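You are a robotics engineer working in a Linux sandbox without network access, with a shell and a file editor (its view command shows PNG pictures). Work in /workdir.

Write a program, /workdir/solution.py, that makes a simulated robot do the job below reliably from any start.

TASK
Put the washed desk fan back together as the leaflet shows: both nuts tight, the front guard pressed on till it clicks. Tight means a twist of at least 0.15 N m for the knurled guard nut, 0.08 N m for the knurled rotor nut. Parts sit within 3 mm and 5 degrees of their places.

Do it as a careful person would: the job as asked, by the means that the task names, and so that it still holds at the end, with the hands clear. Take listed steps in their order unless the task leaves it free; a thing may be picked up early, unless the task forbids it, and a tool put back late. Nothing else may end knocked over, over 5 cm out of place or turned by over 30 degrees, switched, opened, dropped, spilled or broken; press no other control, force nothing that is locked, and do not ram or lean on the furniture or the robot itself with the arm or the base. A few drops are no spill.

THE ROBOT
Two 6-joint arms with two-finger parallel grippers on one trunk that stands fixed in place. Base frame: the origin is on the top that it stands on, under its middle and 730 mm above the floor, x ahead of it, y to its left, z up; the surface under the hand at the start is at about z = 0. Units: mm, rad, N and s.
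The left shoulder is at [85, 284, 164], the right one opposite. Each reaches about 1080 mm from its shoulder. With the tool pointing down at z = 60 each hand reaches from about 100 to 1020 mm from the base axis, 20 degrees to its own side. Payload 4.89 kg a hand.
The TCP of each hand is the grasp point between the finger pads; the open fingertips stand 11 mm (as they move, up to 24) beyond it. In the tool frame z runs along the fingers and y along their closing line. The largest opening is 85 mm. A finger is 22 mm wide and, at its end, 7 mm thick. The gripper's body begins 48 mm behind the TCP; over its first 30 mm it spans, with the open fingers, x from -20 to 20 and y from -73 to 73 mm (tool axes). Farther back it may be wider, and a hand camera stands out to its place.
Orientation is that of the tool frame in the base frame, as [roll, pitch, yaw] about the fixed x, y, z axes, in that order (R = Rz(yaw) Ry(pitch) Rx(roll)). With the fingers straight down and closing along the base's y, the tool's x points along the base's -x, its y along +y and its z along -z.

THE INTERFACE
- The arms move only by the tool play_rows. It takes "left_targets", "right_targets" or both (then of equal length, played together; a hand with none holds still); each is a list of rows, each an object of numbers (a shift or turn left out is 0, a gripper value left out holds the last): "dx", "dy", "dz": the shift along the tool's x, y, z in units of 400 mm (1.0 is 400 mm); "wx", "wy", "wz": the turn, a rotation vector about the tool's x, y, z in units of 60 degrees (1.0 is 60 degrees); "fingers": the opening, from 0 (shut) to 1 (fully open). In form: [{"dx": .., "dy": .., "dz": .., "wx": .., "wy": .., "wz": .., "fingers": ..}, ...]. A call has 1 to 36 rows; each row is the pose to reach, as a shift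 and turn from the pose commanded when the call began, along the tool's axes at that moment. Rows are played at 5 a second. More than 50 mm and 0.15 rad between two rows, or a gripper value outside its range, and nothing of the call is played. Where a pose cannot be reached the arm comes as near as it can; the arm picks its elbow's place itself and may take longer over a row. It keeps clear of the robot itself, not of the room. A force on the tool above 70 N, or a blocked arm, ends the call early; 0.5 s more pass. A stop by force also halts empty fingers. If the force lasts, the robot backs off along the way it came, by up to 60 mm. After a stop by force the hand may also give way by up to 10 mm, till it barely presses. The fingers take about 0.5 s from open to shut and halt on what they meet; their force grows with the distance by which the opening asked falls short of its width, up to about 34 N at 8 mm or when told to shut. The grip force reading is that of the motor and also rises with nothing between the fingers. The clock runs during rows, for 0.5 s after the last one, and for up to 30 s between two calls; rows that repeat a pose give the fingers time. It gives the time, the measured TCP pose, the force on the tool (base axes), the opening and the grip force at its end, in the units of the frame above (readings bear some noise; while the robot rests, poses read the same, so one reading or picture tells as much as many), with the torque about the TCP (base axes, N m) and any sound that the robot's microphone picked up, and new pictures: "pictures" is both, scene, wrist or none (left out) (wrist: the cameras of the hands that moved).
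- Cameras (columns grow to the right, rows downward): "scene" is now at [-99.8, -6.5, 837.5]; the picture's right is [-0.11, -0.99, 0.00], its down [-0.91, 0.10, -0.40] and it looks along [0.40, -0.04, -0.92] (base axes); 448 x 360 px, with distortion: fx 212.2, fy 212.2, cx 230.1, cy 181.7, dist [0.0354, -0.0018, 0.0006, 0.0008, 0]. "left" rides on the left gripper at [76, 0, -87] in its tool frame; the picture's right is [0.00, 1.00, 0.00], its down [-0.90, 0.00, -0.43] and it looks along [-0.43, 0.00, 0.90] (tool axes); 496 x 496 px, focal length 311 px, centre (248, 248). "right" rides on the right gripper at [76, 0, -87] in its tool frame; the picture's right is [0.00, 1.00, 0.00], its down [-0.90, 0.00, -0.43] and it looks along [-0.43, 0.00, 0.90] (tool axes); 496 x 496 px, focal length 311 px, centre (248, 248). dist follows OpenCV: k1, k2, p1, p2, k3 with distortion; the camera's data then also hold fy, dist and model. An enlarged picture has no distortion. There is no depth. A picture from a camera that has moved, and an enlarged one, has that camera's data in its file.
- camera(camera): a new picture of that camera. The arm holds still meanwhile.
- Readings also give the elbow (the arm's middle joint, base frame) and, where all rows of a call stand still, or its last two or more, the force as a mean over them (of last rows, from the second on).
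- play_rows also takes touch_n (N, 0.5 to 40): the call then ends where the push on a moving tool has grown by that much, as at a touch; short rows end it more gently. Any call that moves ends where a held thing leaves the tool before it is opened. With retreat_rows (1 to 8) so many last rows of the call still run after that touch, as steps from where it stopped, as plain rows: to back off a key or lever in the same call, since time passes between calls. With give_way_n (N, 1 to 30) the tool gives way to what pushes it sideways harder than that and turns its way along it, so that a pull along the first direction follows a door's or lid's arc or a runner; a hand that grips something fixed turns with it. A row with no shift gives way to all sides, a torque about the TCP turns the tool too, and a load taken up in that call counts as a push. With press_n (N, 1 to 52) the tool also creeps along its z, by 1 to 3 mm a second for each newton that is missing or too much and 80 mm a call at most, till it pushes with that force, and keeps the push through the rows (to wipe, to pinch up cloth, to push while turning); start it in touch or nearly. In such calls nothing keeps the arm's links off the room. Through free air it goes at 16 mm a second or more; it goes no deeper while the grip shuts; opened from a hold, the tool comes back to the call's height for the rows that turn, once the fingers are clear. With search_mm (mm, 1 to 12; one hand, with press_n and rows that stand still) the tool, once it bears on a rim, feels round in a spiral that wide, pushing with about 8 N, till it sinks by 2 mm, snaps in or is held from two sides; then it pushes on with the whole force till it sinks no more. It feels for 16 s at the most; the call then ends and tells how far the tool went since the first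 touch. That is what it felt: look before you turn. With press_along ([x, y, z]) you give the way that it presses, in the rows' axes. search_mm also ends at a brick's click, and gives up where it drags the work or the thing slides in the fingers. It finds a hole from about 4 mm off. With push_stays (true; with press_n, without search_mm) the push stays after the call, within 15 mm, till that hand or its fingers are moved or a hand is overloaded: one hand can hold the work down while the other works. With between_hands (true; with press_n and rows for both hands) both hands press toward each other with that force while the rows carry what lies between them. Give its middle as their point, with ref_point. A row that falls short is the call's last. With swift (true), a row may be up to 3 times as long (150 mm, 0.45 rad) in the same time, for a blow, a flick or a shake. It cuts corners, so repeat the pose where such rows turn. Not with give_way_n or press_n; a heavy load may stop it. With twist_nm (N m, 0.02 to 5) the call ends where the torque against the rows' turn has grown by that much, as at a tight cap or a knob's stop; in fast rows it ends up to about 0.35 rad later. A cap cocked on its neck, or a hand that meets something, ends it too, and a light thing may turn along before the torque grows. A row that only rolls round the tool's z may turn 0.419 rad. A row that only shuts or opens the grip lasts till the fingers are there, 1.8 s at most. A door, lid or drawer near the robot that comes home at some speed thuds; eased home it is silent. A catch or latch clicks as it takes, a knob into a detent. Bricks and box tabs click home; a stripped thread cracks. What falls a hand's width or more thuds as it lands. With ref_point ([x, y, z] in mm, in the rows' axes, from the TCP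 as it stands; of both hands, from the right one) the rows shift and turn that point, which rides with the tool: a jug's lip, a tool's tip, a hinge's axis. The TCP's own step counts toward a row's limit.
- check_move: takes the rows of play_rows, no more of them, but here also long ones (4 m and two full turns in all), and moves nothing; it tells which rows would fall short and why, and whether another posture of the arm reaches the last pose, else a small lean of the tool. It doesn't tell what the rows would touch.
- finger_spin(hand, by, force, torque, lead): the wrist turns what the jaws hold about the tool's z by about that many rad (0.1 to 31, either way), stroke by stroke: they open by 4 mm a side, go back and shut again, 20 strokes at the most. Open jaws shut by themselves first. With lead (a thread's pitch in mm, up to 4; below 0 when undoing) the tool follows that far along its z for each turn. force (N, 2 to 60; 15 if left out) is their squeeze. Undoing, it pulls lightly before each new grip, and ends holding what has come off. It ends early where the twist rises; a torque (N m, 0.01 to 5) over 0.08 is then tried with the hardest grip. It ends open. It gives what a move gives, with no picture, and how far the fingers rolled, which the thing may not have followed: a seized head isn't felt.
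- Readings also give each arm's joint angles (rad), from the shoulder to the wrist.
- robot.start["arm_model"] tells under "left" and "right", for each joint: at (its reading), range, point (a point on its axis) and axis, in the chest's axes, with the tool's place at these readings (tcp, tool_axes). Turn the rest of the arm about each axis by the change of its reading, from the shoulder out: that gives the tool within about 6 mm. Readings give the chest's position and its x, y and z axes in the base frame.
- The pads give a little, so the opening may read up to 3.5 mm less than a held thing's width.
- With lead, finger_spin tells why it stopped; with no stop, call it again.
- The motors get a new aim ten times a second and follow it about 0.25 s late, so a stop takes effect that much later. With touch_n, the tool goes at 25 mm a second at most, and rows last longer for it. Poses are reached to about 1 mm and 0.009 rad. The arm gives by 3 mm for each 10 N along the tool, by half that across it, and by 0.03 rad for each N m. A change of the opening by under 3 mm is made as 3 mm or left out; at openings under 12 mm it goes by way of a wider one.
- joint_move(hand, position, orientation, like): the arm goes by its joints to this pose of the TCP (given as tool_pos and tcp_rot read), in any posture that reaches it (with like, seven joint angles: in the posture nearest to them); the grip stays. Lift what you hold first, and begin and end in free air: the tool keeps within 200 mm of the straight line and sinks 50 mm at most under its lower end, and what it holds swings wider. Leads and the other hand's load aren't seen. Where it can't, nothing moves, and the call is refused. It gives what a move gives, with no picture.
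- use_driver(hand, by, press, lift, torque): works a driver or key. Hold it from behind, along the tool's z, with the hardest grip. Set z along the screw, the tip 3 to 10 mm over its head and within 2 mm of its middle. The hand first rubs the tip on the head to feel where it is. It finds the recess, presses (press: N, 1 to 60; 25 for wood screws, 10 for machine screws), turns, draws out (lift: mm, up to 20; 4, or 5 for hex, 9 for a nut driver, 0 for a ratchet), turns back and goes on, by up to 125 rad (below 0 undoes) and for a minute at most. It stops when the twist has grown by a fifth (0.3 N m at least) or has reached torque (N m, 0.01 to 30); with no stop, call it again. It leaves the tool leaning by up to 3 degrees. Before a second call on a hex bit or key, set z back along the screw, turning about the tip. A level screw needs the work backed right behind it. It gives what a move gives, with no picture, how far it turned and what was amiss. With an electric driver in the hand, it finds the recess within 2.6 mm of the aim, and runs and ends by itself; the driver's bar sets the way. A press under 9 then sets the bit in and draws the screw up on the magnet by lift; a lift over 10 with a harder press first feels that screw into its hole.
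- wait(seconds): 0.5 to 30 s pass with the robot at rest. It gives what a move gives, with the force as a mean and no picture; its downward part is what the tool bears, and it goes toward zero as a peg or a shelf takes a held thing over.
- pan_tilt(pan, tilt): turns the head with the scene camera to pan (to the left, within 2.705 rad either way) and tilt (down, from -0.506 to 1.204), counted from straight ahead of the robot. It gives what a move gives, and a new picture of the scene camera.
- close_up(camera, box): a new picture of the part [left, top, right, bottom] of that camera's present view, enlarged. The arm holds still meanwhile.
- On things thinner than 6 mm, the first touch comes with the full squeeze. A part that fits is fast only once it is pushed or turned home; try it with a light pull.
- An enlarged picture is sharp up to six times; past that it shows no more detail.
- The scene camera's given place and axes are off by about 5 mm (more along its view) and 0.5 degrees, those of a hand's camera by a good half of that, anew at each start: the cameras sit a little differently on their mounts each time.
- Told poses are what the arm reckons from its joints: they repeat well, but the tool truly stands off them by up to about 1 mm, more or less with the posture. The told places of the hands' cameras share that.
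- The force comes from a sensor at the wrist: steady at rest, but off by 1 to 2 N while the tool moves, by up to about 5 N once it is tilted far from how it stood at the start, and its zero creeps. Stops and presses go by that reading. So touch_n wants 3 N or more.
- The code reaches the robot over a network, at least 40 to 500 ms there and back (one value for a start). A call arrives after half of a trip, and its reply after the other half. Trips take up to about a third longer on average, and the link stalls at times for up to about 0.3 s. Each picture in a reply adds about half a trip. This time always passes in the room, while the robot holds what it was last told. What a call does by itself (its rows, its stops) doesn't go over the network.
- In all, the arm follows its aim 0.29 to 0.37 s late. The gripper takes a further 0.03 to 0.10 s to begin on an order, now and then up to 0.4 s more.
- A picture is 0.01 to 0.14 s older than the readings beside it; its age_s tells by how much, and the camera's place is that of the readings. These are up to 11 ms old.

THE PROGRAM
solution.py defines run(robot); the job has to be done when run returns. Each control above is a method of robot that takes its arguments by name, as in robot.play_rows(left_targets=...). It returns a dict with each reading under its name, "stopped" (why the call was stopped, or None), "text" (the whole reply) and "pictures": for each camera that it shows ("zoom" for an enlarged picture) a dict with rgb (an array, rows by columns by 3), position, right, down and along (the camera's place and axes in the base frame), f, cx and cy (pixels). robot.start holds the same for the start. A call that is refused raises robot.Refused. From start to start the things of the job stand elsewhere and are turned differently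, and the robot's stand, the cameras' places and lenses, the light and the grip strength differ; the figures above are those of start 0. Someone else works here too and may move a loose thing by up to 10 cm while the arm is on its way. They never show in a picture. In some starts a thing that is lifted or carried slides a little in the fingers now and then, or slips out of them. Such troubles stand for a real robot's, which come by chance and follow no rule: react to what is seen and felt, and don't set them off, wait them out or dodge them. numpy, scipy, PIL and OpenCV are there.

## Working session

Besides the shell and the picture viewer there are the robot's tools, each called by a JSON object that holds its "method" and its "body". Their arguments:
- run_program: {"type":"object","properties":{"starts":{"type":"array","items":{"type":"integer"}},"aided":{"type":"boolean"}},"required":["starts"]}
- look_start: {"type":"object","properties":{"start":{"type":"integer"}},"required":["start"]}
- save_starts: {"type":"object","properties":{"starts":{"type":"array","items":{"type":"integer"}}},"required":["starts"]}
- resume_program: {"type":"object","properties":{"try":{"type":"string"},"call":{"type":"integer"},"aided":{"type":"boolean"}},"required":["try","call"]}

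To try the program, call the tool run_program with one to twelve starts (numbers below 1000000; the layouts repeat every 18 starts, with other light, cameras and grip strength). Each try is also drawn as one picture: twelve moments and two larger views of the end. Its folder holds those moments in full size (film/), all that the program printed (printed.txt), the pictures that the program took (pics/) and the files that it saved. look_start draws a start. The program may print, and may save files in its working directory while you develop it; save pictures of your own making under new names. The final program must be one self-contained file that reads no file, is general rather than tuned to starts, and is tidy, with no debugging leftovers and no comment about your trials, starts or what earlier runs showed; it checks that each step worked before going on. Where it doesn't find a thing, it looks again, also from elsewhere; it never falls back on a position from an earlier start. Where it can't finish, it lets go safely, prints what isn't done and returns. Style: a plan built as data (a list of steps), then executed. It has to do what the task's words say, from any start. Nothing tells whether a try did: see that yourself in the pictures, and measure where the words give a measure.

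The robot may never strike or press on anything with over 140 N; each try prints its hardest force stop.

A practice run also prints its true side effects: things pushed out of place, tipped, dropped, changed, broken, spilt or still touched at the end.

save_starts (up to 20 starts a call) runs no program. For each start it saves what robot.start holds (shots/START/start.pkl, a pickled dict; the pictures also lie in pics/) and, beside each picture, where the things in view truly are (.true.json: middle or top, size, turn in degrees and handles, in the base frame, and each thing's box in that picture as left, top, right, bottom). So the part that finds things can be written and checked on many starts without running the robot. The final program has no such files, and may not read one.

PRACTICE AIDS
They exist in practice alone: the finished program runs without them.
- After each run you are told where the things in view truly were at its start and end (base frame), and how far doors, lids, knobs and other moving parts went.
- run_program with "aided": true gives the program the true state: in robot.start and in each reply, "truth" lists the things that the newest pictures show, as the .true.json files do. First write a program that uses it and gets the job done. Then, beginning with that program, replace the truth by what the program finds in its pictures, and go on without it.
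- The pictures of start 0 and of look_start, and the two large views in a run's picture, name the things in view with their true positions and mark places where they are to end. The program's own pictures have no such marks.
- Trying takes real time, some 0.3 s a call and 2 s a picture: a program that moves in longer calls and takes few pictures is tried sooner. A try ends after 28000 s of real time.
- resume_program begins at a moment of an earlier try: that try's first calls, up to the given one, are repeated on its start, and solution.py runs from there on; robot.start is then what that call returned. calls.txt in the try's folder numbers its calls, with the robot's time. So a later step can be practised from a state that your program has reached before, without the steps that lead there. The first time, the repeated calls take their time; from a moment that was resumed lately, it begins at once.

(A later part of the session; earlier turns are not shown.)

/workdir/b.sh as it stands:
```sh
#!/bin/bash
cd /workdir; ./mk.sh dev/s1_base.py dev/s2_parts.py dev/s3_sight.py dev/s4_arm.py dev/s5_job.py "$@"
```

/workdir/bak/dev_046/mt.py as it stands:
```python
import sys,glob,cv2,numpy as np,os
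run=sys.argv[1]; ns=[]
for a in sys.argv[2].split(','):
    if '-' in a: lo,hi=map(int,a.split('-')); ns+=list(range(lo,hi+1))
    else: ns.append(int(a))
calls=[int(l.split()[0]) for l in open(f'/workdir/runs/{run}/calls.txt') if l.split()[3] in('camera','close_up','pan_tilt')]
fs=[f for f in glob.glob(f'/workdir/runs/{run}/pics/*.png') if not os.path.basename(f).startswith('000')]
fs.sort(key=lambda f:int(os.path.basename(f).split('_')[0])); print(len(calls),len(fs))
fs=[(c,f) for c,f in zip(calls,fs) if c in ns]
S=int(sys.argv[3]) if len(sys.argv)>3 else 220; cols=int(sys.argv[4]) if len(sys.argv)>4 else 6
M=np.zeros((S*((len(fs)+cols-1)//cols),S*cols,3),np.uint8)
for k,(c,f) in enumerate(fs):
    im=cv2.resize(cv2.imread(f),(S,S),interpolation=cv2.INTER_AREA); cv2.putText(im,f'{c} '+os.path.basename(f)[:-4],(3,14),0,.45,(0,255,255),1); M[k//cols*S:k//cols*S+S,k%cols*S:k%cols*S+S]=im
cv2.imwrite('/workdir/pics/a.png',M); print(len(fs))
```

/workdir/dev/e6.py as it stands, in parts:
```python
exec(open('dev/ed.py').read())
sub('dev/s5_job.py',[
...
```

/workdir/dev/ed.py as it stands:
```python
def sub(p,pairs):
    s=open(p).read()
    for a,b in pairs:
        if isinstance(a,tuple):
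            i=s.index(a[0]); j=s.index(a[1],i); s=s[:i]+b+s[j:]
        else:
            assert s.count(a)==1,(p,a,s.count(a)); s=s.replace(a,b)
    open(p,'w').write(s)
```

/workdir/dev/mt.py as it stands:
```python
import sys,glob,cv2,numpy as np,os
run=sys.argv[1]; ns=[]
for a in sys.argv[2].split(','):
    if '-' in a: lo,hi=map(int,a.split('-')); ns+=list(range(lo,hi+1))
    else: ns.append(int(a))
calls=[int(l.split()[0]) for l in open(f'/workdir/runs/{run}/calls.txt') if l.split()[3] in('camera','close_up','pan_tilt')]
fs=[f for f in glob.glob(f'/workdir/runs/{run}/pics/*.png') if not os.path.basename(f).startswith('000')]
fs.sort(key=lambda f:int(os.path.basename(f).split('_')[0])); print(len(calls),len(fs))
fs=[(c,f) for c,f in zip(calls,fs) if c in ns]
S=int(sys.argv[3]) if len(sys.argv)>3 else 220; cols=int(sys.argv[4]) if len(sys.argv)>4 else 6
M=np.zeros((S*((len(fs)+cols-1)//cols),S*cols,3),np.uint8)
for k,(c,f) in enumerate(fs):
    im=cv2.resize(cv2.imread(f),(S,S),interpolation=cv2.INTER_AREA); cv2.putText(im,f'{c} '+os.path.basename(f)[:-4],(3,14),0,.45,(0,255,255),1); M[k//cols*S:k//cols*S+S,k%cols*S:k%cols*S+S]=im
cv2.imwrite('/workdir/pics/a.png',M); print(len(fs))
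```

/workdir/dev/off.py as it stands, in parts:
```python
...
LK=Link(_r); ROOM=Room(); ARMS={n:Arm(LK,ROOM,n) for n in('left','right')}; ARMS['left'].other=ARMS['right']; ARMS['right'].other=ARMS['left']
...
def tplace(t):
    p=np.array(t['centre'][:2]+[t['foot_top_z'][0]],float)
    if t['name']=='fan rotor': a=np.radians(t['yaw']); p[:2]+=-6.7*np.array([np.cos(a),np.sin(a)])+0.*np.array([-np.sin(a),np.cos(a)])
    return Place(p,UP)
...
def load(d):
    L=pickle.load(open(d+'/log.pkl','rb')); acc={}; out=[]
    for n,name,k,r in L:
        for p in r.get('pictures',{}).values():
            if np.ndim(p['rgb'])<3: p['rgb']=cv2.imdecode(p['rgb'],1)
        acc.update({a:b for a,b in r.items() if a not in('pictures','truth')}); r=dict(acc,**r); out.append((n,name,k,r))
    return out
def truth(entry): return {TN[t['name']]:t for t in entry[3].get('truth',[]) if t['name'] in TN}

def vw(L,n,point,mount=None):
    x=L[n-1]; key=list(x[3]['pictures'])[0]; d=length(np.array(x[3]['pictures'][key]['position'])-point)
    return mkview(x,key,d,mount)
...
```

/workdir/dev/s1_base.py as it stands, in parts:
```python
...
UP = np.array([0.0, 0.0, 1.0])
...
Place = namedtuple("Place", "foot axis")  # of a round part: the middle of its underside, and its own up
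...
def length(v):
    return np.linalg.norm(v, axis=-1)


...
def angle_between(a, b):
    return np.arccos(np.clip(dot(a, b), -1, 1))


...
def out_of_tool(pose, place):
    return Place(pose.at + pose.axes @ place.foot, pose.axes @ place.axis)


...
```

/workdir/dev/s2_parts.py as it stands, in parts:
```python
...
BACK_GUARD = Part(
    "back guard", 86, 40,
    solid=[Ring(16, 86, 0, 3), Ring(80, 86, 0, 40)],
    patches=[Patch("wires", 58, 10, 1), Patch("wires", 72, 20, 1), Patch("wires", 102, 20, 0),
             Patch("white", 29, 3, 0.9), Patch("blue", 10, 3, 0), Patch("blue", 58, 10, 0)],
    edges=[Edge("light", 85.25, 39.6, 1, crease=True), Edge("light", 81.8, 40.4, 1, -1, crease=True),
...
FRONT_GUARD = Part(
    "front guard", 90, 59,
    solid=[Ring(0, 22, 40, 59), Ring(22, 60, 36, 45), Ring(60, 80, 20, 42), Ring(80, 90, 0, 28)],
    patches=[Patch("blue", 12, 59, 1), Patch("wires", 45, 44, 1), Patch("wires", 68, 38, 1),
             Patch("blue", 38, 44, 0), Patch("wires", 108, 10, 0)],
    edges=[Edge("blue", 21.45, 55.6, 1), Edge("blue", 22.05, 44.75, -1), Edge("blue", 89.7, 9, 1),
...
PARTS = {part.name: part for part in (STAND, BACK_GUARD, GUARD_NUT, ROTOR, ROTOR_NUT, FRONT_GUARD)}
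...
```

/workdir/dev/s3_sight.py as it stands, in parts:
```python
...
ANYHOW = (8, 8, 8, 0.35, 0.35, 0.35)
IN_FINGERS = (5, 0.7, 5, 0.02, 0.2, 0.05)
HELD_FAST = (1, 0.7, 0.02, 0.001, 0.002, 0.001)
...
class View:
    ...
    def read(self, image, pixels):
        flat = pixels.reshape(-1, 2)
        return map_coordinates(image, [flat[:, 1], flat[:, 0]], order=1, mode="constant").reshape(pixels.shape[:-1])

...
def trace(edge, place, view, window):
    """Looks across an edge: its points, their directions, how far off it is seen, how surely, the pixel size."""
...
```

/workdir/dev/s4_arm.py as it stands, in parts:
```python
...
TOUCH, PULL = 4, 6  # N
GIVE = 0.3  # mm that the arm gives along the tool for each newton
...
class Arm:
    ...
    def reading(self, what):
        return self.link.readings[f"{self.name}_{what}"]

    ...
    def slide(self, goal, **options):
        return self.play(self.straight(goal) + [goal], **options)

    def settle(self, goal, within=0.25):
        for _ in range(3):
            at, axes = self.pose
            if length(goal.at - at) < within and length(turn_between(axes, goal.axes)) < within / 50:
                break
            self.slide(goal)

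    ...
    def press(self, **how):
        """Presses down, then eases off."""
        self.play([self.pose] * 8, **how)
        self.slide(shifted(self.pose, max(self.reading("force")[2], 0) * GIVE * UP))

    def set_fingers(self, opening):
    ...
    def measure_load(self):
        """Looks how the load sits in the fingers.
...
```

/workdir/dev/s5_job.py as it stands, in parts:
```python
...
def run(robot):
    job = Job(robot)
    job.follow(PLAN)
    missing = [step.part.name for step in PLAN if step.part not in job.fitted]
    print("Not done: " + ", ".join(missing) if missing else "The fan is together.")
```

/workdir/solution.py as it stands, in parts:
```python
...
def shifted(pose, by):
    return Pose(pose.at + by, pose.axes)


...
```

```bash
cd /workdir; cat > dev/t70.py <<'E'
exec(open('/workdir/dev/off.py').read())
import re
from multiprocessing import Pool
OPTS=[(5,.7,5,.02,.2,.05),(5,.7,5,.02,.08,.05),(5,.7,5,.02,.04,.04)]
def job(run):
    global IN_FINGERS
    T=open(run+'/trace.txt').read().split('\n'); L=load(run); M=pickle.load(open(run+'/states.pkl','rb'))[-1]['mounts']; prev=None; out=[]
    for k,l in enumerate(T):
        if '> take_hold' in l: prev=None
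        m=re.search(r'^\[(\d+) .*measure_load in hand \[([^\]]*)\] \[([^\]]*)\]',l)
        if not m: continue
        v=np.array((m[2]+' '+m[3]).split(),float); n=int(m[1]); a=v[3:]/57.3
        cur=Place(v[:3],np.r_[a,-np.sqrt(max(1-a@a,0))]); name=re.search(r'find_near ([a-z ]+) \[',T[k-1])[1]; part=PARTS[name]
        t=truth(L[n-1]).get(name)
        if prev is not None and t and t['tilt']<10 and prev.axis[2]<-.98:
            ns=[n-1,n] if part in (BACK_GUARD,FRONT_GUARD) else [n]; h=L[n-1][2]['camera']; arm=ARMS[h]; LK.readings.update(L[n-1][3])
            foot=out_of_tool(arm.pose,prev).foot; views=[vw(L,x,foot+part.height/2*UP,M[h=='right']) for x in ns]; arm.views_of=lambda *a:views; arm.held=part; row=[]
            tp=tplace(t).foot; tp[2]=t['centre'][2]-part.height/2
            for o in OPTS:
                IN_FINGERS=o; arm.in_hand=prev
                try: arm.measure_load()
                except Trouble: pass
                p=arm.load; row+=[length((p.foot-tp)[:2]),p.foot[2]-tp[2],np.degrees(angle_between(p.axis,UP))-t['tilt']]
            out.append((run[-12:],n,name,length(cur.foot-prev.foot),np.array(row)))
        prev=cur
    return out
if __name__=='__main__':
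    runs=[os.path.dirname(f) for f in sorted(glob.glob('/workdir/runs/049*/log.pkl')+glob.glob('/workdir/runs/034*/log.pkl')+glob.glob('/workdir/runs/044*/log.pkl'))]
    with Pool(2) as p: R=sum(p.map(job,runs,1),[])
    for name in list(PARTS)[1:]:
        for lab,sel in (('all',[r for r in R if r[2]==name]),('moved',[r for r in R if r[2]==name and r[3]>2])):
            if sel: A=np.array([r[4] for r in sel]); print(name,lab,len(sel),'rms',np.sqrt((A**2).mean(0)).round(1),'max',np.abs(A).max(0).round(1))
    print([r for r in R if r[1]==406])
E
OMP_NUM_THREADS=1 OPENBLAS_NUM_THREADS=1 timeout 570 python3 dev/t70.py
```

```text
back guard all 78 rms [0.9 1.1 0.6 0.9 1.1 0.6 0.9 1.  0.6] max [2.2 3.1 1.6 2.2 3.1 1.  2.2 3.1 1. ]
back guard moved 11 rms [1.  1.4 0.7 1.1 1.3 0.6 1.  1.  0.6] max [1.7 2.9 1.6 1.7 2.9 1.  1.7 2.6 1. ]
guard nut all 76 rms [0.9 0.4 0.7 0.9 0.4 0.7 0.9 0.4 0.6] max [2.  0.9 4.7 2.  0.9 3.8 2.  0.9 3.6]
guard nut moved 4 rms [0.9 0.6 2.4 0.9 0.5 2.2 0.9 0.4 1.9] max [1.2 0.8 4.7 1.2 0.8 3.8 1.2 0.8 3.6]
rotor all 134 rms [0.9 0.4 0.4 0.9 0.4 0.4 0.9 0.4 0.4] max [2.2 1.9 1.4 2.1 1.9 1.4 2.  1.9 1. ]
rotor moved 2 rms [1.3 1.2 0.7 1.  0.9 0.5 0.8 0.7 0.5] max [1.6 1.7 0.9 1.2 1.3 0.5 0.8 0.9 0.5]
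rotor nut all 63 rms [1.1 1.2 3.6 1.  0.5 0.4 1.  0.5 0.4] max [ 4.1  9.1 28.4  2.   1.1  0.9  2.   1.1  0.9]
rotor nut moved 4 rms [ 2.1  4.6 14.2  0.7  0.6  0.4  0.6  0.5  0.4] max [ 4.1  9.1 28.4  0.9  0.8  0.7  0.9  0.7  0.6]
front guard all 56 rms [0.9 0.5 0.4 0.9 0.5 0.4 0.9 0.5 0.4] max [1.7 1.5 0.9 1.7 1.5 0.9 1.7 1.5 0.9]
front guard moved 5 rms [0.6 0.2 0.5 0.6 0.2 0.5 0.6 0.2 0.5] max [0.9 0.3 0.8 0.9 0.3 0.8 0.9 0.3 0.8]
[('/044_start63', 406, 'rotor', np.float64(0.1414213562373095), array([0.58, 0.2 , 0.15, 0.58, 0.2 , 0.15, 0.58, 0.2 , 0.15])), ('049_start108', 406, 'front guard', np.float64(0.31622776601683794), array([0.72, 0.3 , 0.18, 0.72, 0.3 , 0.18, 0.72, 0.3 , 0.18])), ('049_start110', 406, 'front guard', np.float64(0.19999999999999996), array([0.81, 0.4 , 0.21, 0.81, 0.4 , 0.21, 0.81, 0.4 , 0.21])), ('049_start112', 406, 'rotor nut', np.float64(13.443957750603058), array([ 4.11,  9.08, 28.36,  0.89, -0.28,  0.24,  0.88, -0.3 ,  0.2 ]))]
```

```bash
cd /workdir; cat > /tmp/e.py <<'E'
exec(open('dev/ed.py').read())
sub('dev/s3_sight.py',[("IN_FINGERS = (5, 0.7, 5, 0.02, 0.2, 0.05)","IN_FINGERS = (5, 0.7, 5, 0.02, 0.05, 0.04)")])
sub('dev/s4_arm.py',[('''        self.slide(shifted(self.pose, max(self.reading("force")[2], 0) * GIVE * UP))
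''','''        for _ in range(3):
            if (push := self.reading("force")[2]) > TOUCH:
                self.slide(shifted(self.pose, min(push * GIVE, 8) * UP))
''')])
E
python3 /tmp/e.py; ./b.sh; python3 dev/lint.py; cp solution.py bak/solution_050.py; mkdir -p bak/050; cp dev/s[1-5]_*.py bak/050/
```

```text
unused def run
undefined set()
long [] lines 1566
```

{"method": "run_program", "body": {"starts": [113,114,115,116,117,118,119,120,121,122,123,124], "aided": false}}

```text
start 113: the program ran to its end; ended at 1159 s after 451 calls; force stops 0; side effects: none; picture: runs/050_start113/film.png
truly, at the start (base frame, mm): desk fan stand middle [470.0, -84.0, 83.0], turned -178.0 degrees; white back guard middle [318.0, 296.0, 20.0], turned -79.0 degrees; fan rotor middle [396.0, -298.0, 13.0], turned -72.0 degrees; knurled guard nut middle [297.0, 460.0, 7.0], turned -88.0 degrees; knurled rotor nut middle [390.0, 430.0, 10.0], turned 9.0 degrees; blue front guard middle [234.0, -63.0, 30.0], turned -72.0 degrees; leaflet middle [543.0, 344.0, 133.0], turned -88.0 degrees; harmonica middle [540.0, -315.0, 11.0], turned -98.0 degrees; pack of cards middle [630.0, -280.0, 10.0], turned -78.0 degrees; succulent middle [625.0, -400.0, 53.0], turned -90.0 degrees; domino middle [580.0, -165.0, 4.0], turned 10.0 degrees; domino middle [655.0, -210.0, 4.0], turned 5.0 degrees; domino middle [640.0, -145.0, 4.0], turned -20.0 degrees; domino middle [600.0, -100.0, 4.0], turned -69.0 degrees; stand fan plug middle [699.0, -590.0, 190.0], turned -90.0 degrees; domino middle [655.0, -85.0, 4.0], turned -104.0 degrees
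truly, at the end (base frame, mm): desk fan stand middle [464.0, -79.0, 83.0], turned -178.0 degrees; white back guard middle [464.0, -80.0, 125.0], turned -143.0 degrees; fan rotor middle [470.0, -84.0, 140.0], turned -36.0 degrees; knurled guard nut middle [464.0, -79.0, 114.0], turned 156.0 degrees; knurled rotor nut middle [464.0, -79.0, 163.0], turned -72.0 degrees; blue front guard middle [464.0, -80.0, 168.0], turned -87.0 degrees; leaflet middle [543.0, 344.0, 133.0], turned -88.0 degrees
rotor: the rotor left the fingers
The fan is together.

start 114: the program ran to its end; ended at 1009 s after 416 calls; force stops 0; side effects: none; picture: runs/050_start114/film.png
truly, at the start (base frame, mm): desk fan stand middle [233.0, -25.0, 83.0], turned -87.0 degrees; white back guard middle [265.0, 150.0, 20.0], turned -90.0 degrees; fan rotor middle [375.0, -504.0, 13.0], turned 89.0 degrees; knurled guard nut middle [221.0, 308.0, 7.0], turned 63.0 degrees; knurled rotor nut middle [300.0, 351.0, 10.0], turned -90.0 degrees; blue front guard middle [292.0, -280.0, 30.0], turned -91.0 degrees; leaflet middle [490.0, 172.0, 133.0], turned -91.0 degrees; domino middle [530.0, -315.0, 4.0], turned 10.0 degrees; domino middle [550.0, -250.0, 4.0], turned -69.0 degrees; harmonica middle [490.0, -465.0, 11.0], turned -98.0 degrees; domino middle [590.0, -295.0, 4.0], turned -20.0 degrees; pack of cards middle [580.0, -430.0, 10.0], turned -78.0 degrees; domino middle [605.0, -360.0, 4.0], turned 5.0 degrees; domino middle [600.0, -165.0, 4.0], turned -82.0 degrees; domino middle [545.0, -180.0, 4.0], turned -122.0 degrees; domino middle [605.0, -235.0, 4.0], turned -104.0 degrees
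truly, at the end (base frame, mm): desk fan stand middle [227.0, -17.0, 83.0], turned -88.0 degrees; white back guard middle [228.0, -17.0, 125.0], turned -107.0 degrees; fan rotor middle [220.0, -18.0, 140.0], turned 179.0 degrees; knurled guard nut middle [227.0, -17.0, 114.0], turned 2.0 degrees; knurled rotor nut middle [227.0, -17.0, 163.0], turned -171.0 degrees; blue front guard middle [228.0, -17.0, 168.0], turned -46.0 degrees; leaflet middle [490.0, 172.0, 133.0], turned -91.0 degrees
The fan is together.

start 115: the program ran to its end; ended at 957 s after 459 calls; force stops 0; side effects: none; picture: runs/050_start115/film.png
truly, at the start (base frame, mm): desk fan stand middle [258.0, 107.0, 83.0], turned -20.0 degrees; white back guard middle [265.0, 300.0, 20.0], turned -90.0 degrees; fan rotor middle [352.0, -345.0, 13.0], turned -30.0 degrees; knurled rotor nut middle [328.0, 458.0, 10.0], turned -69.0 degrees; blue front guard middle [271.0, -109.0, 30.0], turned -95.0 degrees; leaflet middle [484.0, 278.0, 133.0], turned -84.0 degrees; domino middle [550.0, -100.0, 4.0], turned -69.0 degrees; domino middle [545.0, -30.0, 4.0], turned -122.0 degrees; domino middle [605.0, -85.0, 4.0], turned -104.0 degrees; domino middle [600.0, -15.0, 4.0], turned -82.0 degrees; domino middle [590.0, -145.0, 4.0], turned -20.0 degrees; domino middle [530.0, -165.0, 4.0], turned 10.0 degrees; nail brush middle [545.0, 605.0, 17.0], turned -10.0 degrees; domino middle [605.0, -210.0, 4.0], turned 5.0 degrees; pack of cards middle [580.0, -280.0, 10.0], turned -78.0 degrees; harmonica middle [490.0, -315.0, 11.0], turned -98.0 degrees
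truly, at the end (base frame, mm): desk fan stand middle [252.0, 112.0, 83.0], turned -21.0 degrees; white back guard middle [252.0, 112.0, 125.0], turned -138.0 degrees; fan rotor middle [257.0, 117.0, 140.0], turned 45.0 degrees; knurled guard nut middle [252.0, 112.0, 114.0], turned -42.0 degrees; knurled rotor nut middle [252.0, 112.0, 163.0], turned -144.0 degrees; blue front guard middle [252.0, 112.0, 168.0], turned -65.0 degrees; leaflet middle [484.0, 278.0, 133.0], turned -84.0 degrees; stand fan plug middle [649.0, -590.0, 190.0], turned -90.0 degrees; harmonica middle [490.0, -315.0, 11.0], turned -98.0 degrees
front guard: the front guard left the fingers
The fan is together.

start 116: the program ran to its end; ended at 1170 s after 595 calls; force stops 0; side effects: none; picture: runs/050_start116/film.png
truly, at the start (base frame, mm): desk fan stand middle [292.0, 114.0, 83.0], turned -67.0 degrees; white back guard middle [265.0, 300.0, 20.0], turned -90.0 degrees; fan rotor middle [213.0, -330.0, 13.0], turned 24.0 degrees; knurled guard nut middle [185.0, 459.0, 7.0], turned -139.0 degrees; knurled rotor nut middle [330.0, 425.0, 10.0], turned -122.0 degrees; blue front guard middle [202.0, -99.0, 30.0], turned -98.0 degrees; leaflet middle [512.0, 326.0, 133.0], turned -88.0 degrees; domino middle [550.0, -100.0, 4.0], turned -69.0 degrees; domino middle [590.0, -145.0, 4.0], turned -20.0 degrees; domino middle [605.0, -85.0, 4.0], turned -104.0 degrees; domino middle [530.0, -165.0, 4.0], turned 10.0 degrees; domino middle [545.0, -30.0, 4.0], turned -122.0 degrees; domino middle [600.0, -15.0, 4.0], turned -82.0 degrees; domino middle [605.0, -210.0, 4.0], turned 5.0 degrees; pack of cards middle [580.0, -280.0, 10.0], turned -78.0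 degrees; harmonica middle [490.0, -315.0, 11.0], turned -98.0 degrees
truly, at the end (base frame, mm): desk fan stand middle [286.0, 116.0, 83.0], turned -67.0 degrees; white back guard middle [286.0, 115.0, 125.0], turned -120.0 degrees; fan rotor middle [286.0, 122.0, 140.0], turned 88.0 degrees; knurled guard nut middle [286.0, 116.0, 114.0], turned 147.0 degrees; knurled rotor nut middle [286.0, 116.0, 163.0], turned 179.0 degrees; blue front guard middle [286.0, 115.0, 168.0], turned -63.0 degrees; leaflet middle [512.0, 326.0, 133.0], turned -88.0 degrees; stand fan plug middle [649.0, -590.0, 190.0], turned -90.0 degrees; harmonica middle [490.0, -315.0, 11.0], turned -98.0 degrees
back guard: the back guard left the fingers
front guard: the front guard left the fingers
front guard: the front guard left the fingers
The fan is together.

start 117: the program ran to its end; ended at 1003 s after 444 calls; force stops 0; side effects: none; picture: runs/050_start117/film.png
truly, at the start (base frame, mm): desk fan stand middle [359.0, 13.0, 83.0], turned -104.0 degrees; white back guard middle [341.0, 199.0, 20.0], turned -89.0 degrees; fan rotor middle [426.0, -425.0, 13.0], turned -80.0 degrees; knurled guard nut middle [181.0, 294.0, 7.0], turned -95.0 degrees; knurled rotor nut middle [383.0, 398.0, 10.0], turned 125.0 degrees; blue front guard middle [428.0, -197.0, 30.0], turned -103.0 degrees; leaflet middle [625.0, 197.0, 133.0], turned -88.0 degrees; domino middle [630.0, -265.0, 4.0], turned 10.0 degrees; domino middle [650.0, -200.0, 4.0], turned -69.0 degrees; domino middle [690.0, -245.0, 4.0], turned -20.0 degrees; domino middle [645.0, -130.0, 4.0], turned -122.0 degrees; harmonica middle [590.0, -415.0, 11.0], turned -98.0 degrees; domino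 middle [705.0, -185.0, 4.0], turned -104.0 degrees; domino middle [705.0, -310.0, 4.0], turned 5.0 degrees; pack of cards middle [680.0, -380.0, 10.0], turned -78.0 degrees; domino middle [700.0, -115.0, 4.0], turned -82.0 degrees
truly, at the end (base frame, mm): desk fan stand middle [356.0, 16.0, 83.0], turned -104.0 degrees; white back guard middle [357.0, 16.0, 125.0], turned -122.0 degrees; fan rotor middle [363.0, 14.0, 140.0], turned -20.0 degrees; knurled guard nut middle [356.0, 16.0, 114.0], turned -148.0 degrees; knurled rotor nut middle [356.0, 16.0, 163.0], turned 65.0 degrees; blue front guard middle [357.0, 16.0, 168.0], turned -73.0 degrees
back guard: the back guard left the fingers
The fan is together.

start 118: the program ran to its end; ended at 935 s after 435 calls; force stops 0; side effects: none; picture: runs/050_start118/film.png
truly, at the start (base frame, mm): desk fan stand middle [208.0, 6.0, 83.0], turned -20.0 degrees; white back guard middle [288.0, 207.0, 20.0], turned -88.0 degrees; fan rotor middle [373.0, -414.0, 13.0], turned -79.0 degrees; knurled rotor nut middle [332.0, 353.0, 10.0], turned 40.0 degrees; blue front guard middle [184.0, -204.0, 30.0], turned -94.0 degrees; leaflet middle [511.0, 231.0, 133.0], turned -84.0 degrees; domino middle [605.0, -310.0, 4.0], turned 5.0 degrees; domino middle [590.0, -245.0, 4.0], turned -20.0 degrees; domino middle [530.0, -265.0, 4.0], turned 10.0 degrees; pack of cards middle [580.0, -380.0, 10.0], turned -78.0 degrees; domino middle [550.0, -200.0, 4.0], turned -69.0 degrees; domino middle [605.0, -185.0, 4.0], turned -104.0 degrees; harmonica middle [490.0, -415.0, 11.0], turned -98.0 degrees; domino middle [545.0, -130.0, 4.0], turned -122.0 degrees; succulent middle [575.0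, -500.0, 53.0], turned -90.0 degrees; domino middle [600.0, -115.0, 4.0], turned -82.0 degrees
truly, at the end (base frame, mm): desk fan stand middle [205.0, 10.0, 83.0], turned -22.0 degrees; white back guard middle [204.0, 10.0, 125.0], turned -132.0 degrees; fan rotor middle [211.0, 9.0, 140.0], turned -4.0 degrees; knurled guard nut middle [205.0, 10.0, 114.0], turned -98.0 degrees; knurled rotor nut middle [205.0, 10.0, 163.0], turned -35.0 degrees; blue front guard middle [204.0, 10.0, 168.0], turned -64.0 degrees; leaflet middle [511.0, 231.0, 133.0], turned -84.0 degrees; harmonica middle [490.0, -415.0, 11.0], turned -98.0 degrees
The fan is together.

start 119: the program ran to its end; ended at 1029 s after 458 calls; force stops 0; side effects: none; picture: runs/050_start119/film.png
truly, at the start (base frame, mm): desk fan stand middle [256.0, 64.0, 83.0], turned 177.0 degrees; white back guard middle [185.0, 237.0, 20.0], turned -92.0 degrees; fan rotor middle [299.0, -370.0, 13.0], turned 175.0 degrees; knurled guard nut middle [177.0, 434.0, 7.0], turned -12.0 degrees; knurled rotor nut middle [267.0, 386.0, 10.0], turned -75.0 degrees; blue front guard middle [172.0, -139.0, 30.0], turned -99.0 degrees; leaflet middle [461.0, 255.0, 133.0], turned -95.0 degrees; domino middle [540.0, -195.0, 4.0], turned -20.0 degrees; domino middle [500.0, -150.0, 4.0], turned -69.0 degrees; domino middle [480.0, -215.0, 4.0], turned 10.0 degrees; domino middle [555.0, -135.0, 4.0], turned -104.0 degrees; domino middle [555.0, -260.0, 4.0], turned 5.0 degrees; domino middle [495.0, -80.0, 4.0], turned -122.0 degrees; domino middle [550.0, -65.0, 4.0], turned -82.0 degrees; pack of cards middle [530.0, -330.0, 10.0], turned -78.0 degrees; harmonica middle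 [440.0, -365.0, 11.0], turned -98.0 degrees
truly, at the end (base frame, mm): desk fan stand middle [251.0, 68.0, 83.0], turned 177.0 degrees; white back guard middle [252.0, 67.0, 125.0], turned -151.0 degrees; fan rotor middle [249.0, 61.0, 140.0], turned -113.0 degrees; knurled guard nut middle [251.0, 68.0, 114.0], turned -33.0 degrees; knurled rotor nut middle [251.0, 68.0, 163.0], turned -135.0 degrees; blue front guard middle [252.0, 67.0, 168.0], turned -84.0 degrees; leaflet middle [461.0, 255.0, 133.0], turned -95.0 degrees; harmonica middle [440.0, -365.0, 11.0], turned -98.0 degrees; stand fan plug middle [599.0, -640.0, 190.0], turned -90.0 degrees; succulent middle [525.0, -450.0, 53.0], turned -90.0 degrees
guard nut: the guard nut is no longer where it was
The fan is together.

start 120: the program ran to its end; ended at 1054 s after 413 calls; force stops 0; side effects: none; picture: runs/050_start120/film.png
truly, at the start (base frame, mm): desk fan stand middle [355.0, 61.0, 83.0], turned -106.0 degrees; white back guard middle [257.0, 256.0, 20.0], turned -91.0 degrees; fan rotor middle [290.0, -368.0, 13.0], turned 136.0 degrees; knurled guard nut middle [268.0, 391.0, 7.0], turned -62.0 degrees; knurled rotor nut middle [379.0, 419.0, 10.0], turned -68.0 degrees; blue front guard middle [300.0, -139.0, 30.0], turned -85.0 degrees; leaflet middle [566.0, 242.0, 133.0], turned -89.0 degrees; domino middle [600.0, -150.0, 4.0], turned -69.0 degrees; domino middle [580.0, -215.0, 4.0], turned 10.0 degrees; domino middle [640.0, -195.0, 4.0], turned -20.0 degrees; domino middle [655.0, -135.0, 4.0], turned -104.0 degrees; domino middle [595.0, -80.0, 4.0], turned -122.0 degrees; domino middle [650.0, -65.0, 4.0], turned -82.0 degrees; domino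 middle [655.0, -260.0, 4.0], turned 5.0 degrees; pack of cards middle [630.0, -330.0, 10.0], turned -78.0 degrees; harmonica middle [540.0, -365.0, 11.0], turned -98.0 degrees
truly, at the end (base frame, mm): desk fan stand middle [349.0, 67.0, 83.0], turned -108.0 degrees; white back guard middle [349.0, 67.0, 125.0], turned -139.0 degrees; fan rotor middle [343.0, 63.0, 140.0], turned -149.0 degrees; knurled guard nut middle [349.0, 67.0, 114.0], turned -133.0 degrees; knurled rotor nut middle [349.0, 67.0, 163.0], turned -127.0 degrees; blue front guard middle [349.0, 67.0, 168.0], turned -55.0 degrees; leaflet middle [566.0, 242.0, 133.0], turned -89.0 degrees
The fan is together.

start 121: the program ran to its end; ended at 914 s after 396 calls; force stops 0; side effects: none; picture: runs/050_start121/film.png
truly, at the start (base frame, mm): desk fan stand middle [315.0, 52.0, 83.0], turned -79.0 degrees; white back guard middle [234.0, 263.0, 20.0], turned -94.0 degrees; fan rotor middle [314.0, -345.0, 13.0], turned -113.0 degrees; knurled guard nut middle [302.0, 404.0, 7.0], turned 165.0 degrees; knurled rotor nut middle [392.0, 419.0, 10.0], turned -78.0 degrees; blue front guard middle [279.0, -136.0, 30.0], turned -1.0 degrees; domino middle [600.0, -150.0, 4.0], turned -69.0 degrees; domino middle [655.0, -135.0, 4.0], turned -104.0 degrees; domino middle [595.0, -80.0, 4.0], turned -122.0 degrees; domino middle [640.0, -195.0, 4.0], turned -20.0 degrees; domino middle [650.0, -65.0, 4.0], turned -82.0 degrees; domino middle [580.0, -215.0, 4.0], turned 10.0 degrees; leaflet middle [529.0, 274.0, 133.0], turned -90.0 degrees; domino middle [655.0, -260.0, 4.0], turned 5.0 degrees; pack of cards middle [630.0, -330.0, 10.0], turned -78.0 degrees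; harmonica middle [540.0, -365.0, 11.0], turned -98.0 degrees
truly, at the end (base frame, mm): desk fan stand middle [311.0, 56.0, 83.0], turned -80.0 degrees; white back guard middle [310.0, 55.0, 125.0], turned -138.0 degrees; fan rotor middle [315.0, 50.0, 140.0], turned -52.0 degrees; knurled guard nut middle [311.0, 56.0, 114.0], turned 78.0 degrees; knurled rotor nut middle [311.0, 56.0, 163.0], turned -138.0 degrees; blue front guard middle [310.0, 55.0, 168.0], turned 28.0 degrees; leaflet middle [529.0, 274.0, 133.0], turned -90.0 degrees
The fan is together.

start 122: the program ran to its end; ended at 935 s after 421 calls; force stops 0; side effects: none; picture: runs/050_start122/film.png
truly, at the start (base frame, mm): desk fan stand middle [290.0, 103.0, 83.0], turned -84.0 degrees; white back guard middle [233.0, 303.0, 20.0], turned -89.0 degrees; fan rotor middle [244.0, -348.0, 13.0], turned -3.0 degrees; knurled guard nut middle [245.0, 432.0, 7.0], turned 8.0 degrees; knurled rotor nut middle [329.0, 477.0, 10.0], turned -122.0 degrees; blue front guard middle [184.0, -108.0, 30.0], turned -72.0 degrees; domino middle [550.0, -100.0, 4.0], turned -69.0 degrees; domino middle [605.0, -85.0, 4.0], turned -104.0 degrees; domino middle [590.0, -145.0, 4.0], turned -20.0 degrees; domino middle [545.0, -30.0, 4.0], turned -122.0 degrees; domino middle [530.0, -165.0, 4.0], turned 10.0 degrees; domino middle [600.0, -15.0, 4.0], turned -82.0 degrees; domino middle [605.0, -210.0, 4.0], turned 5.0 degrees; pack of cards middle [580.0, -280.0, 10.0], turned -78.0 degrees; harmonica middle [490.0, -315.0, 11.0], turned -98.0 degrees; succulent middle [575.0, -400.0, 53.0], turned -90.0 degrees
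truly, at the end (base frame, mm): desk fan stand middle [286.0, 106.0, 83.0], turned -84.0 degrees; white back guard middle [287.0, 106.0, 125.0], turned -149.0 degrees; fan rotor middle [288.0, 112.0, 140.0], turned 73.0 degrees; knurled guard nut middle [286.0, 106.0, 114.0], turned -69.0 degrees; knurled rotor nut middle [286.0, 106.0, 163.0], turned 168.0 degrees; blue front guard middle [287.0, 106.0, 168.0], turned -57.0 degrees; leaflet middle [504.0, 285.0, 133.0], turned -94.0 degrees; stand fan plug middle [649.0, -590.0, 190.0], turned -90.0 degrees; harmonica middle [490.0, -315.0, 11.0], turned -98.0 degrees
The fan is together.

start 123: the program ran to its end; ended at 909 s after 447 calls; force stops 0; side effects: none; picture: runs/050_start123/film.png
truly, at the start (base frame, mm): desk fan stand middle [380.0, -6.0, 83.0], turned -89.0 degrees; white back guard middle [335.0, 210.0, 20.0], turned -92.0 degrees; fan rotor middle [341.0, -449.0, 13.0], turned 180.0 degrees; knurled guard nut middle [198.0, 329.0, 7.0], turned -61.0 degrees; knurled rotor nut middle [399.0, 378.0, 10.0], turned -102.0 degrees; blue front guard middle [363.0, -219.0, 30.0], turned -103.0 degrees; leaflet middle [613.0, 216.0, 133.0], turned -93.0 degrees; domino middle [630.0, -265.0, 4.0], turned 10.0 degrees; domino middle [650.0, -200.0, 4.0], turned -69.0 degrees; domino middle [645.0, -130.0, 4.0], turned -122.0 degrees; domino middle [690.0, -245.0, 4.0], turned -20.0 degrees; domino middle [705.0, -185.0, 4.0], turned -104.0 degrees; harmonica middle [590.0, -415.0, 11.0], turned -98.0 degrees; domino middle [705.0, -310.0, 4.0], turned 5.0 degrees; domino middle [700.0, -115.0, 4.0], turned -82.0 degrees; pack of cards middle [680.0, -380.0, 10.0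], turned -78.0 degrees
truly, at the end (base frame, mm): desk fan stand middle [376.0, -2.0, 83.0], turned -90.0 degrees; white back guard middle [375.0, -2.0, 125.0], turned -138.0 degrees; fan rotor middle [374.0, -8.0, 140.0], turned -104.0 degrees; knurled guard nut middle [376.0, -2.0, 114.0], turned -103.0 degrees; knurled rotor nut middle [376.0, -2.0, 163.0], turned -161.0 degrees; blue front guard middle [375.0, -2.0, 168.0], turned -73.0 degrees; leaflet middle [613.0, 216.0, 133.0], turned -93.0 degrees
The fan is together.

start 124: the program ran to its end; ended at 928 s after 408 calls; force stops 0; side effects: none; picture: runs/050_start124/film.png
truly, at the start (base frame, mm): desk fan stand middle [328.0, 10.0, 83.0], turned 81.0 degrees; white back guard middle [343.0, 206.0, 20.0], turned -88.0 degrees; fan rotor middle [423.0, -383.0, 13.0], turned 73.0 degrees; knurled guard nut middle [222.0, 347.0, 7.0], turned -118.0 degrees; knurled rotor nut middle [440.0, 351.0, 10.0], turned -82.0 degrees; blue front guard middle [317.0, -182.0, 30.0], turned -83.0 degrees; leaflet middle [601.0, 184.0, 133.0], turned -98.0 degrees; domino middle [630.0, -265.0, 4.0], turned 10.0 degrees; domino middle [650.0, -200.0, 4.0], turned -69.0 degrees; domino middle [690.0, -245.0, 4.0], turned -20.0 degrees; domino middle [705.0, -310.0, 4.0], turned 5.0 degrees; domino middle [645.0, -130.0, 4.0], turned -122.0 degrees; domino middle [705.0, -185.0, 4.0], turned -104.0 degrees; harmonica middle [590.0, -415.0, 11.0], turned -98.0 degrees; pack of cards middle [680.0, -380.0, 10.0], turned -78.0 degrees; domino middle [700.0, -115.0, 4.0], turned -82.0 degrees
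truly, at the end (base frame, mm): desk fan stand middle [325.0, 14.0, 83.0], turned 81.0 degrees; white back guard middle [326.0, 14.0, 125.0], turned -134.0 degrees; fan rotor middle [321.0, 19.0, 140.0], turned 133.0 degrees; knurled guard nut middle [325.0, 14.0, 114.0], turned -174.0 degrees; knurled rotor nut middle [325.0, 14.0, 163.0], turned -142.0 degrees; blue front guard middle [326.0, 14.0, 168.0], turned -53.0 degrees; leaflet middle [601.0, 184.0, 133.0], turned -98.0 degrees
The fan is together.
```

```bash
cd /workdir; cmp solution.py bak/solution_050.py && echo same; grep -nE "open\(|pickle|truth|DEV|import os|sleep" solution.py; grep -niE "#.*(start [0-9]|trial|run [0-9])" solution.py; python3 - <<'E'
import cv2,numpy as np,glob,pickle,collections
ims=[]
for s in range(113,125):
    fs=sorted(glob.glob(f'runs/050_start{s}/pics/*.png'),key=lambda f:int(f.split('/')[-1].split('_')[0]))
    z=[f for f in fs if 'zoom' in f]
    im=cv2.resize(cv2.imread(z[-2]),(220,220),interpolation=cv2.INTER_AREA); cv2.putText(im,str(s),(5,22),0,.7,(0,255,255),2); ims.append(im)
cv2.imwrite('pics/b.png',np.vstack([np.hstack(ims[k:k+6]) for k in (0,6)]))
R=collections.defaultdict(list)
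for f in sorted(glob.glob('runs/049*/log.pkl')):
    best=collections.defaultdict(float)
    for n,name,k,r in pickle.load(open(f,'rb')):
        if 'twist_nm' in k and r.get('stopped'):
            h='left' if 'left_targets' in k else 'right'; key=round(k['twist_nm'],3); best[key]=max(best[key],abs(r[h+'_torque'][2]))
    for a,b in best.items(): R[a].append(round(b,2))
print(dict(R))
E
awk '$4=="camera"{printf "%s ",$1}' runs/050_start119/calls.txt
```

```text
same
{0.33: [0.34, 0.27, 0.32, 0.3, 0.28, 0.32, 0.22, 0.13, 0.29, 0.27, 0.31, 0.27], 0.176: [0.17, 0.16, 0.17, 0.15, 0.12, 0.15, 0.17, 0.12, 0.14, 0.12, 0.1, 0.15]}
5 6 75 79 83 87 93 109 110 138 149 150 242 243 296 297 386 387 
```

View /workdir/pics/b.png

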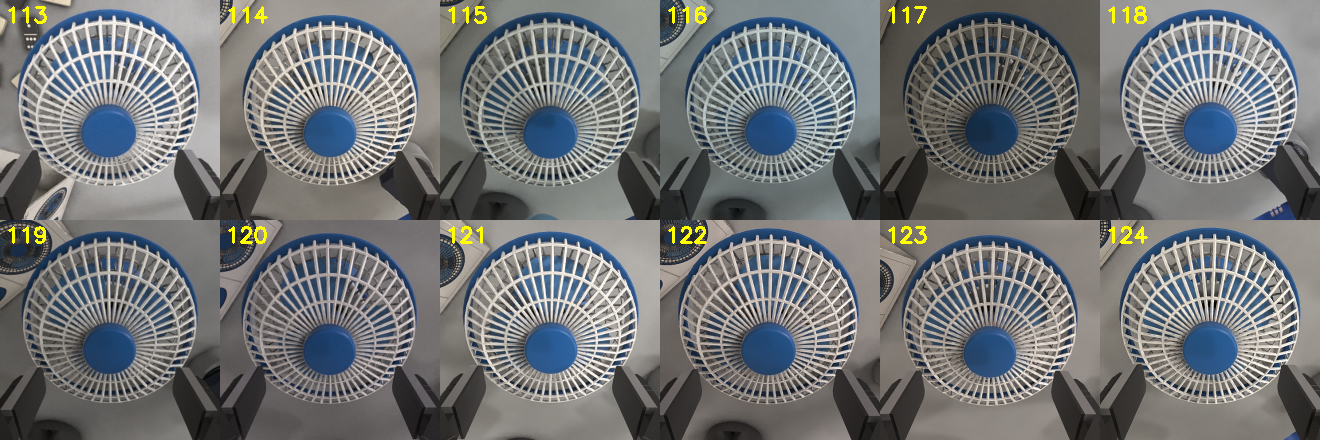

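```bash
cd /workdir; python3 - <<'E'
import pickle,numpy as np
for s in (108,107):
    L=pickle.load(open(f'runs/049_start{s}/log.pkl','rb')); print(s); yaw=None
    idx=[i for i,x in enumerate(L) if x[2].get('twist_nm',0)>.3]
    for n,name,k,r in L[idx[0]-6:idx[-1]+3]:
        h='left' if 'left_targets' in k or k.get('hand')=='left' else 'right'
        if h+'_torque' in r: print(n,name,k.get('press_n'),len(k.get(h+'_targets',[])),'T',r[h+'_torque'],'Fz',r[h+'_force'][2],'yaw',round(r[h+'_tcp_rot'][2]*57.3,1),'z',r[h+'_tool_pos'][2],'op',r[h+'_opening'],(r.get('stopped') or '')[:24],(r.get('stopped') or '')[-45:])
    print([(x[0],t['yaw']) for x in L[idx[0]-60:idx[-1]+15] for t in x[3].get('truth',[]) if t['name']=='knurled guard nut'])
E
```

```text
108
187 play_rows None 2 T [-0.11, 0.0, 0.02] Fz 0.1 yaw 144.0 z 136.0 op 70.8  
188 finger_spin None 0 T [0.02, 0.02, 0.02] Fz 0.0 yaw 144.2 z 135.5 op 70.8  
189 play_rows None 2 T [-0.16, 0.0, 0.02] Fz 0.5 yaw 143.7 z 134.4 op 70.8  
190 finger_spin None 0 T [-0.13, 0.12, 0.02] Fz 0.1 yaw 144.5 z 133.6 op 70.8 the twist at the wrist r ist at the wrist rose to the torque asked for
191 play_rows None 2 T [-0.13, 0.03, 0.02] Fz 0.1 yaw 143.9 z 133.5 op 70.8  
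192 play_rows None 2 T [-0.06, 0.1, 0.01] Fz -0.3 yaw 144.0 z 133.8 op 48.0  
193 play_rows 12 22 T [-0.04, 0.02, -0.13] Fz 0.6 yaw 129.4 z 133.6 op 48.0 stopped in row 17 (left  d; the commanded pose is now the measured one
194 play_rows 12 17 T [-0.38, 0.3, -0.08] Fz 0.2 yaw 128.3 z 133.4 op 48.0 stopped in row 6 (left h d; the commanded pose is now the measured one
195 play_rows None 2 T [-0.12, -0.05, 0.01] Fz -0.4 yaw 129.0 z 133.4 op 61.6  
196 play_rows None 2 T [-0.17, -0.03, 0.01] Fz -0.5 yaw 129.0 z 133.4 op 61.6  
[(133, -124.0), (134, -124.0), (135, -124.0), (136, -124.0), (137, -124.0), (138, -124.0), (139, -124.0), (140, -124.0), (141, -124.0), (142, -124.0), (143, -124.0), (144, -124.0), (145, -124.0), (146, -124.0), (147, -124.0), (148, -64.0), (149, -64.0), (150, -64.0), (151, -64.0), (152, -64.0), (153, -64.0), (154, -64.0), (155, -64.0), (156, -64.0), (157, -64.0), (158, -64.0), (159, -64.0), (160, -65.0), (161, -65.0), (162, -65.0), (163, -65.0), (164, -95.0), (165, -95.0), (166, -95.0), (167, -95.0), (168, -95.0), (169, -95.0), (170, -95.0), (171, -95.0), (172, -95.0), (173, -95.0), (174, -95.0), (175, -95.0), (176, -95.0), (177, -95.0), (178, -95.0), (179, -95.0), (180, -95.0), (181, -94.0), (182, -94.0), (183, -95.0), (184, -95.0), (185, -95.0), (186, -95.0), (187, -95.0), (188, -95.0), (189, -95.0), (190, -94.0), (191, -94.0), (192, -94.0), (193, -108.0), (194, -108.0), (195, -107.0), (196, -107.0), (197, -107.0), (198, -107.0), (199, -107.0), (200, -107.0), (201, -107.0), (202, -107.0), (203, -107.0), (204, -107.0), (205, -107.0), (206, -107.0), (207, -107.0), (208, -107.0)]
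107
171 play_rows None 2 T [0.11, -0.09, 0.0] Fz 0.7 yaw 140.2 z 134.1 op 69.6  
172 play_rows None 2 T [0.21, -0.06, 0.01] Fz 0.1 yaw 140.2 z 135.2 op 69.6  
173 play_rows None 2 T [0.12, -0.02, -0.01] Fz 0.7 yaw 140.2 z 134.4 op 69.6  
174 finger_spin None 0 T [0.11, 0.02, -0.01] Fz 0.5 yaw 143.1 z 133.9 op 69.6 the twist at the wrist r ist at the wrist rose to the torque asked for
175 play_rows None 2 T [0.08, 0.0, 0.0] Fz 0.4 yaw 140.4 z 133.8 op 69.6  
176 play_rows None 2 T [0.15, -0.15, -0.02] Fz 1.4 yaw 140.4 z 134.2 op 46.8  
177 play_rows 12 22 T [0.11, 0.11, -0.03] Fz 0.8 yaw 128.3 z 134.2 op 46.8 stopped in row 15 (left  d; the commanded pose is now the measured one
178 play_rows 12 19 T [-0.03, 0.2, -0.22] Fz 0.5 yaw 127.5 z 134.2 op 46.8 stopped in row 6 (left h d; the commanded pose is now the measured one
179 play_rows None 2 T [0.11, 0.03, -0.01] Fz 0.4 yaw 128.0 z 134.2 op 62.9  
180 play_rows None 2 T [0.14, 0.01, -0.02] Fz 0.7 yaw 128.0 z 134.2 op 62.9  
[(117, -66.0), (118, -66.0), (119, -66.0), (120, -66.0), (121, -66.0), (122, -66.0), (123, -66.0), (124, -66.0), (125, -66.0), (126, -66.0), (127, -66.0), (128, -66.0), (129, -66.0), (130, -66.0), (131, -66.0), (132, -69.0), (133, -68.0), (134, -68.0), (135, -68.0), (136, -68.0), (137, -68.0), (138, -68.0), (139, -68.0), (140, -68.0), (141, -68.0), (142, -68.0), (143, -69.0), (144, -69.0), (145, -69.0), (146, -69.0), (147, -114.0), (148, -114.0), (149, -113.0), (150, -113.0), (151, -113.0), (152, -113.0), (153, -113.0), (154, -114.0), (155, -114.0), (156, -114.0), (157, -114.0), (158, -114.0), (159, -114.0), (160, -114.0), (161, -114.0), (162, -114.0), (163, -115.0), (164, -115.0), (165, -115.0), (166, -115.0), (167, -114.0), (168, -114.0), (169, -114.0), (170, -115.0), (171, -115.0), (172, -115.0), (173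, -115.0), (174, -113.0), (175, -113.0), (176, -113.0), (177, -125.0), (178, -126.0), (179, -126.0), (180, -126.0), (181, -126.0), (182, -126.0), (183, -126.0), (184, -126.0), (185, -126.0), (186, -126.0), (187, -126.0), (188, -126.0), (189, -126.0), (190, -126.0), (191, -126.0), (192, -126.0)]
```

```bash
cd /workdir; python3 dev/mt.py 050_start119 109,134-138,149 260 5
```

```text
179 179
4
```

View /workdir/pics/a.png

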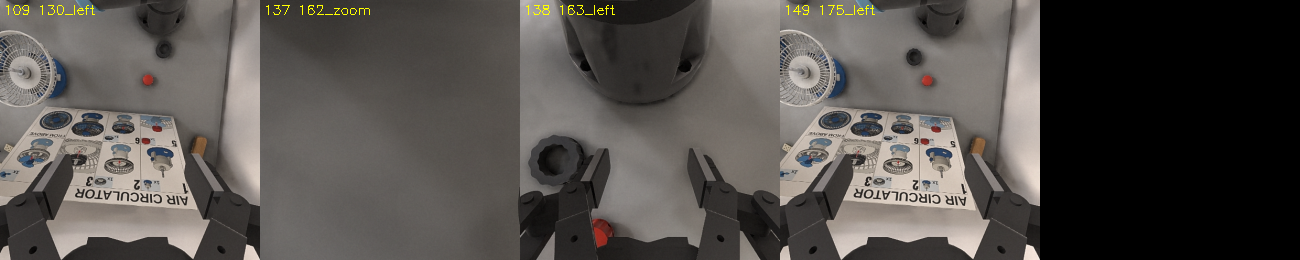

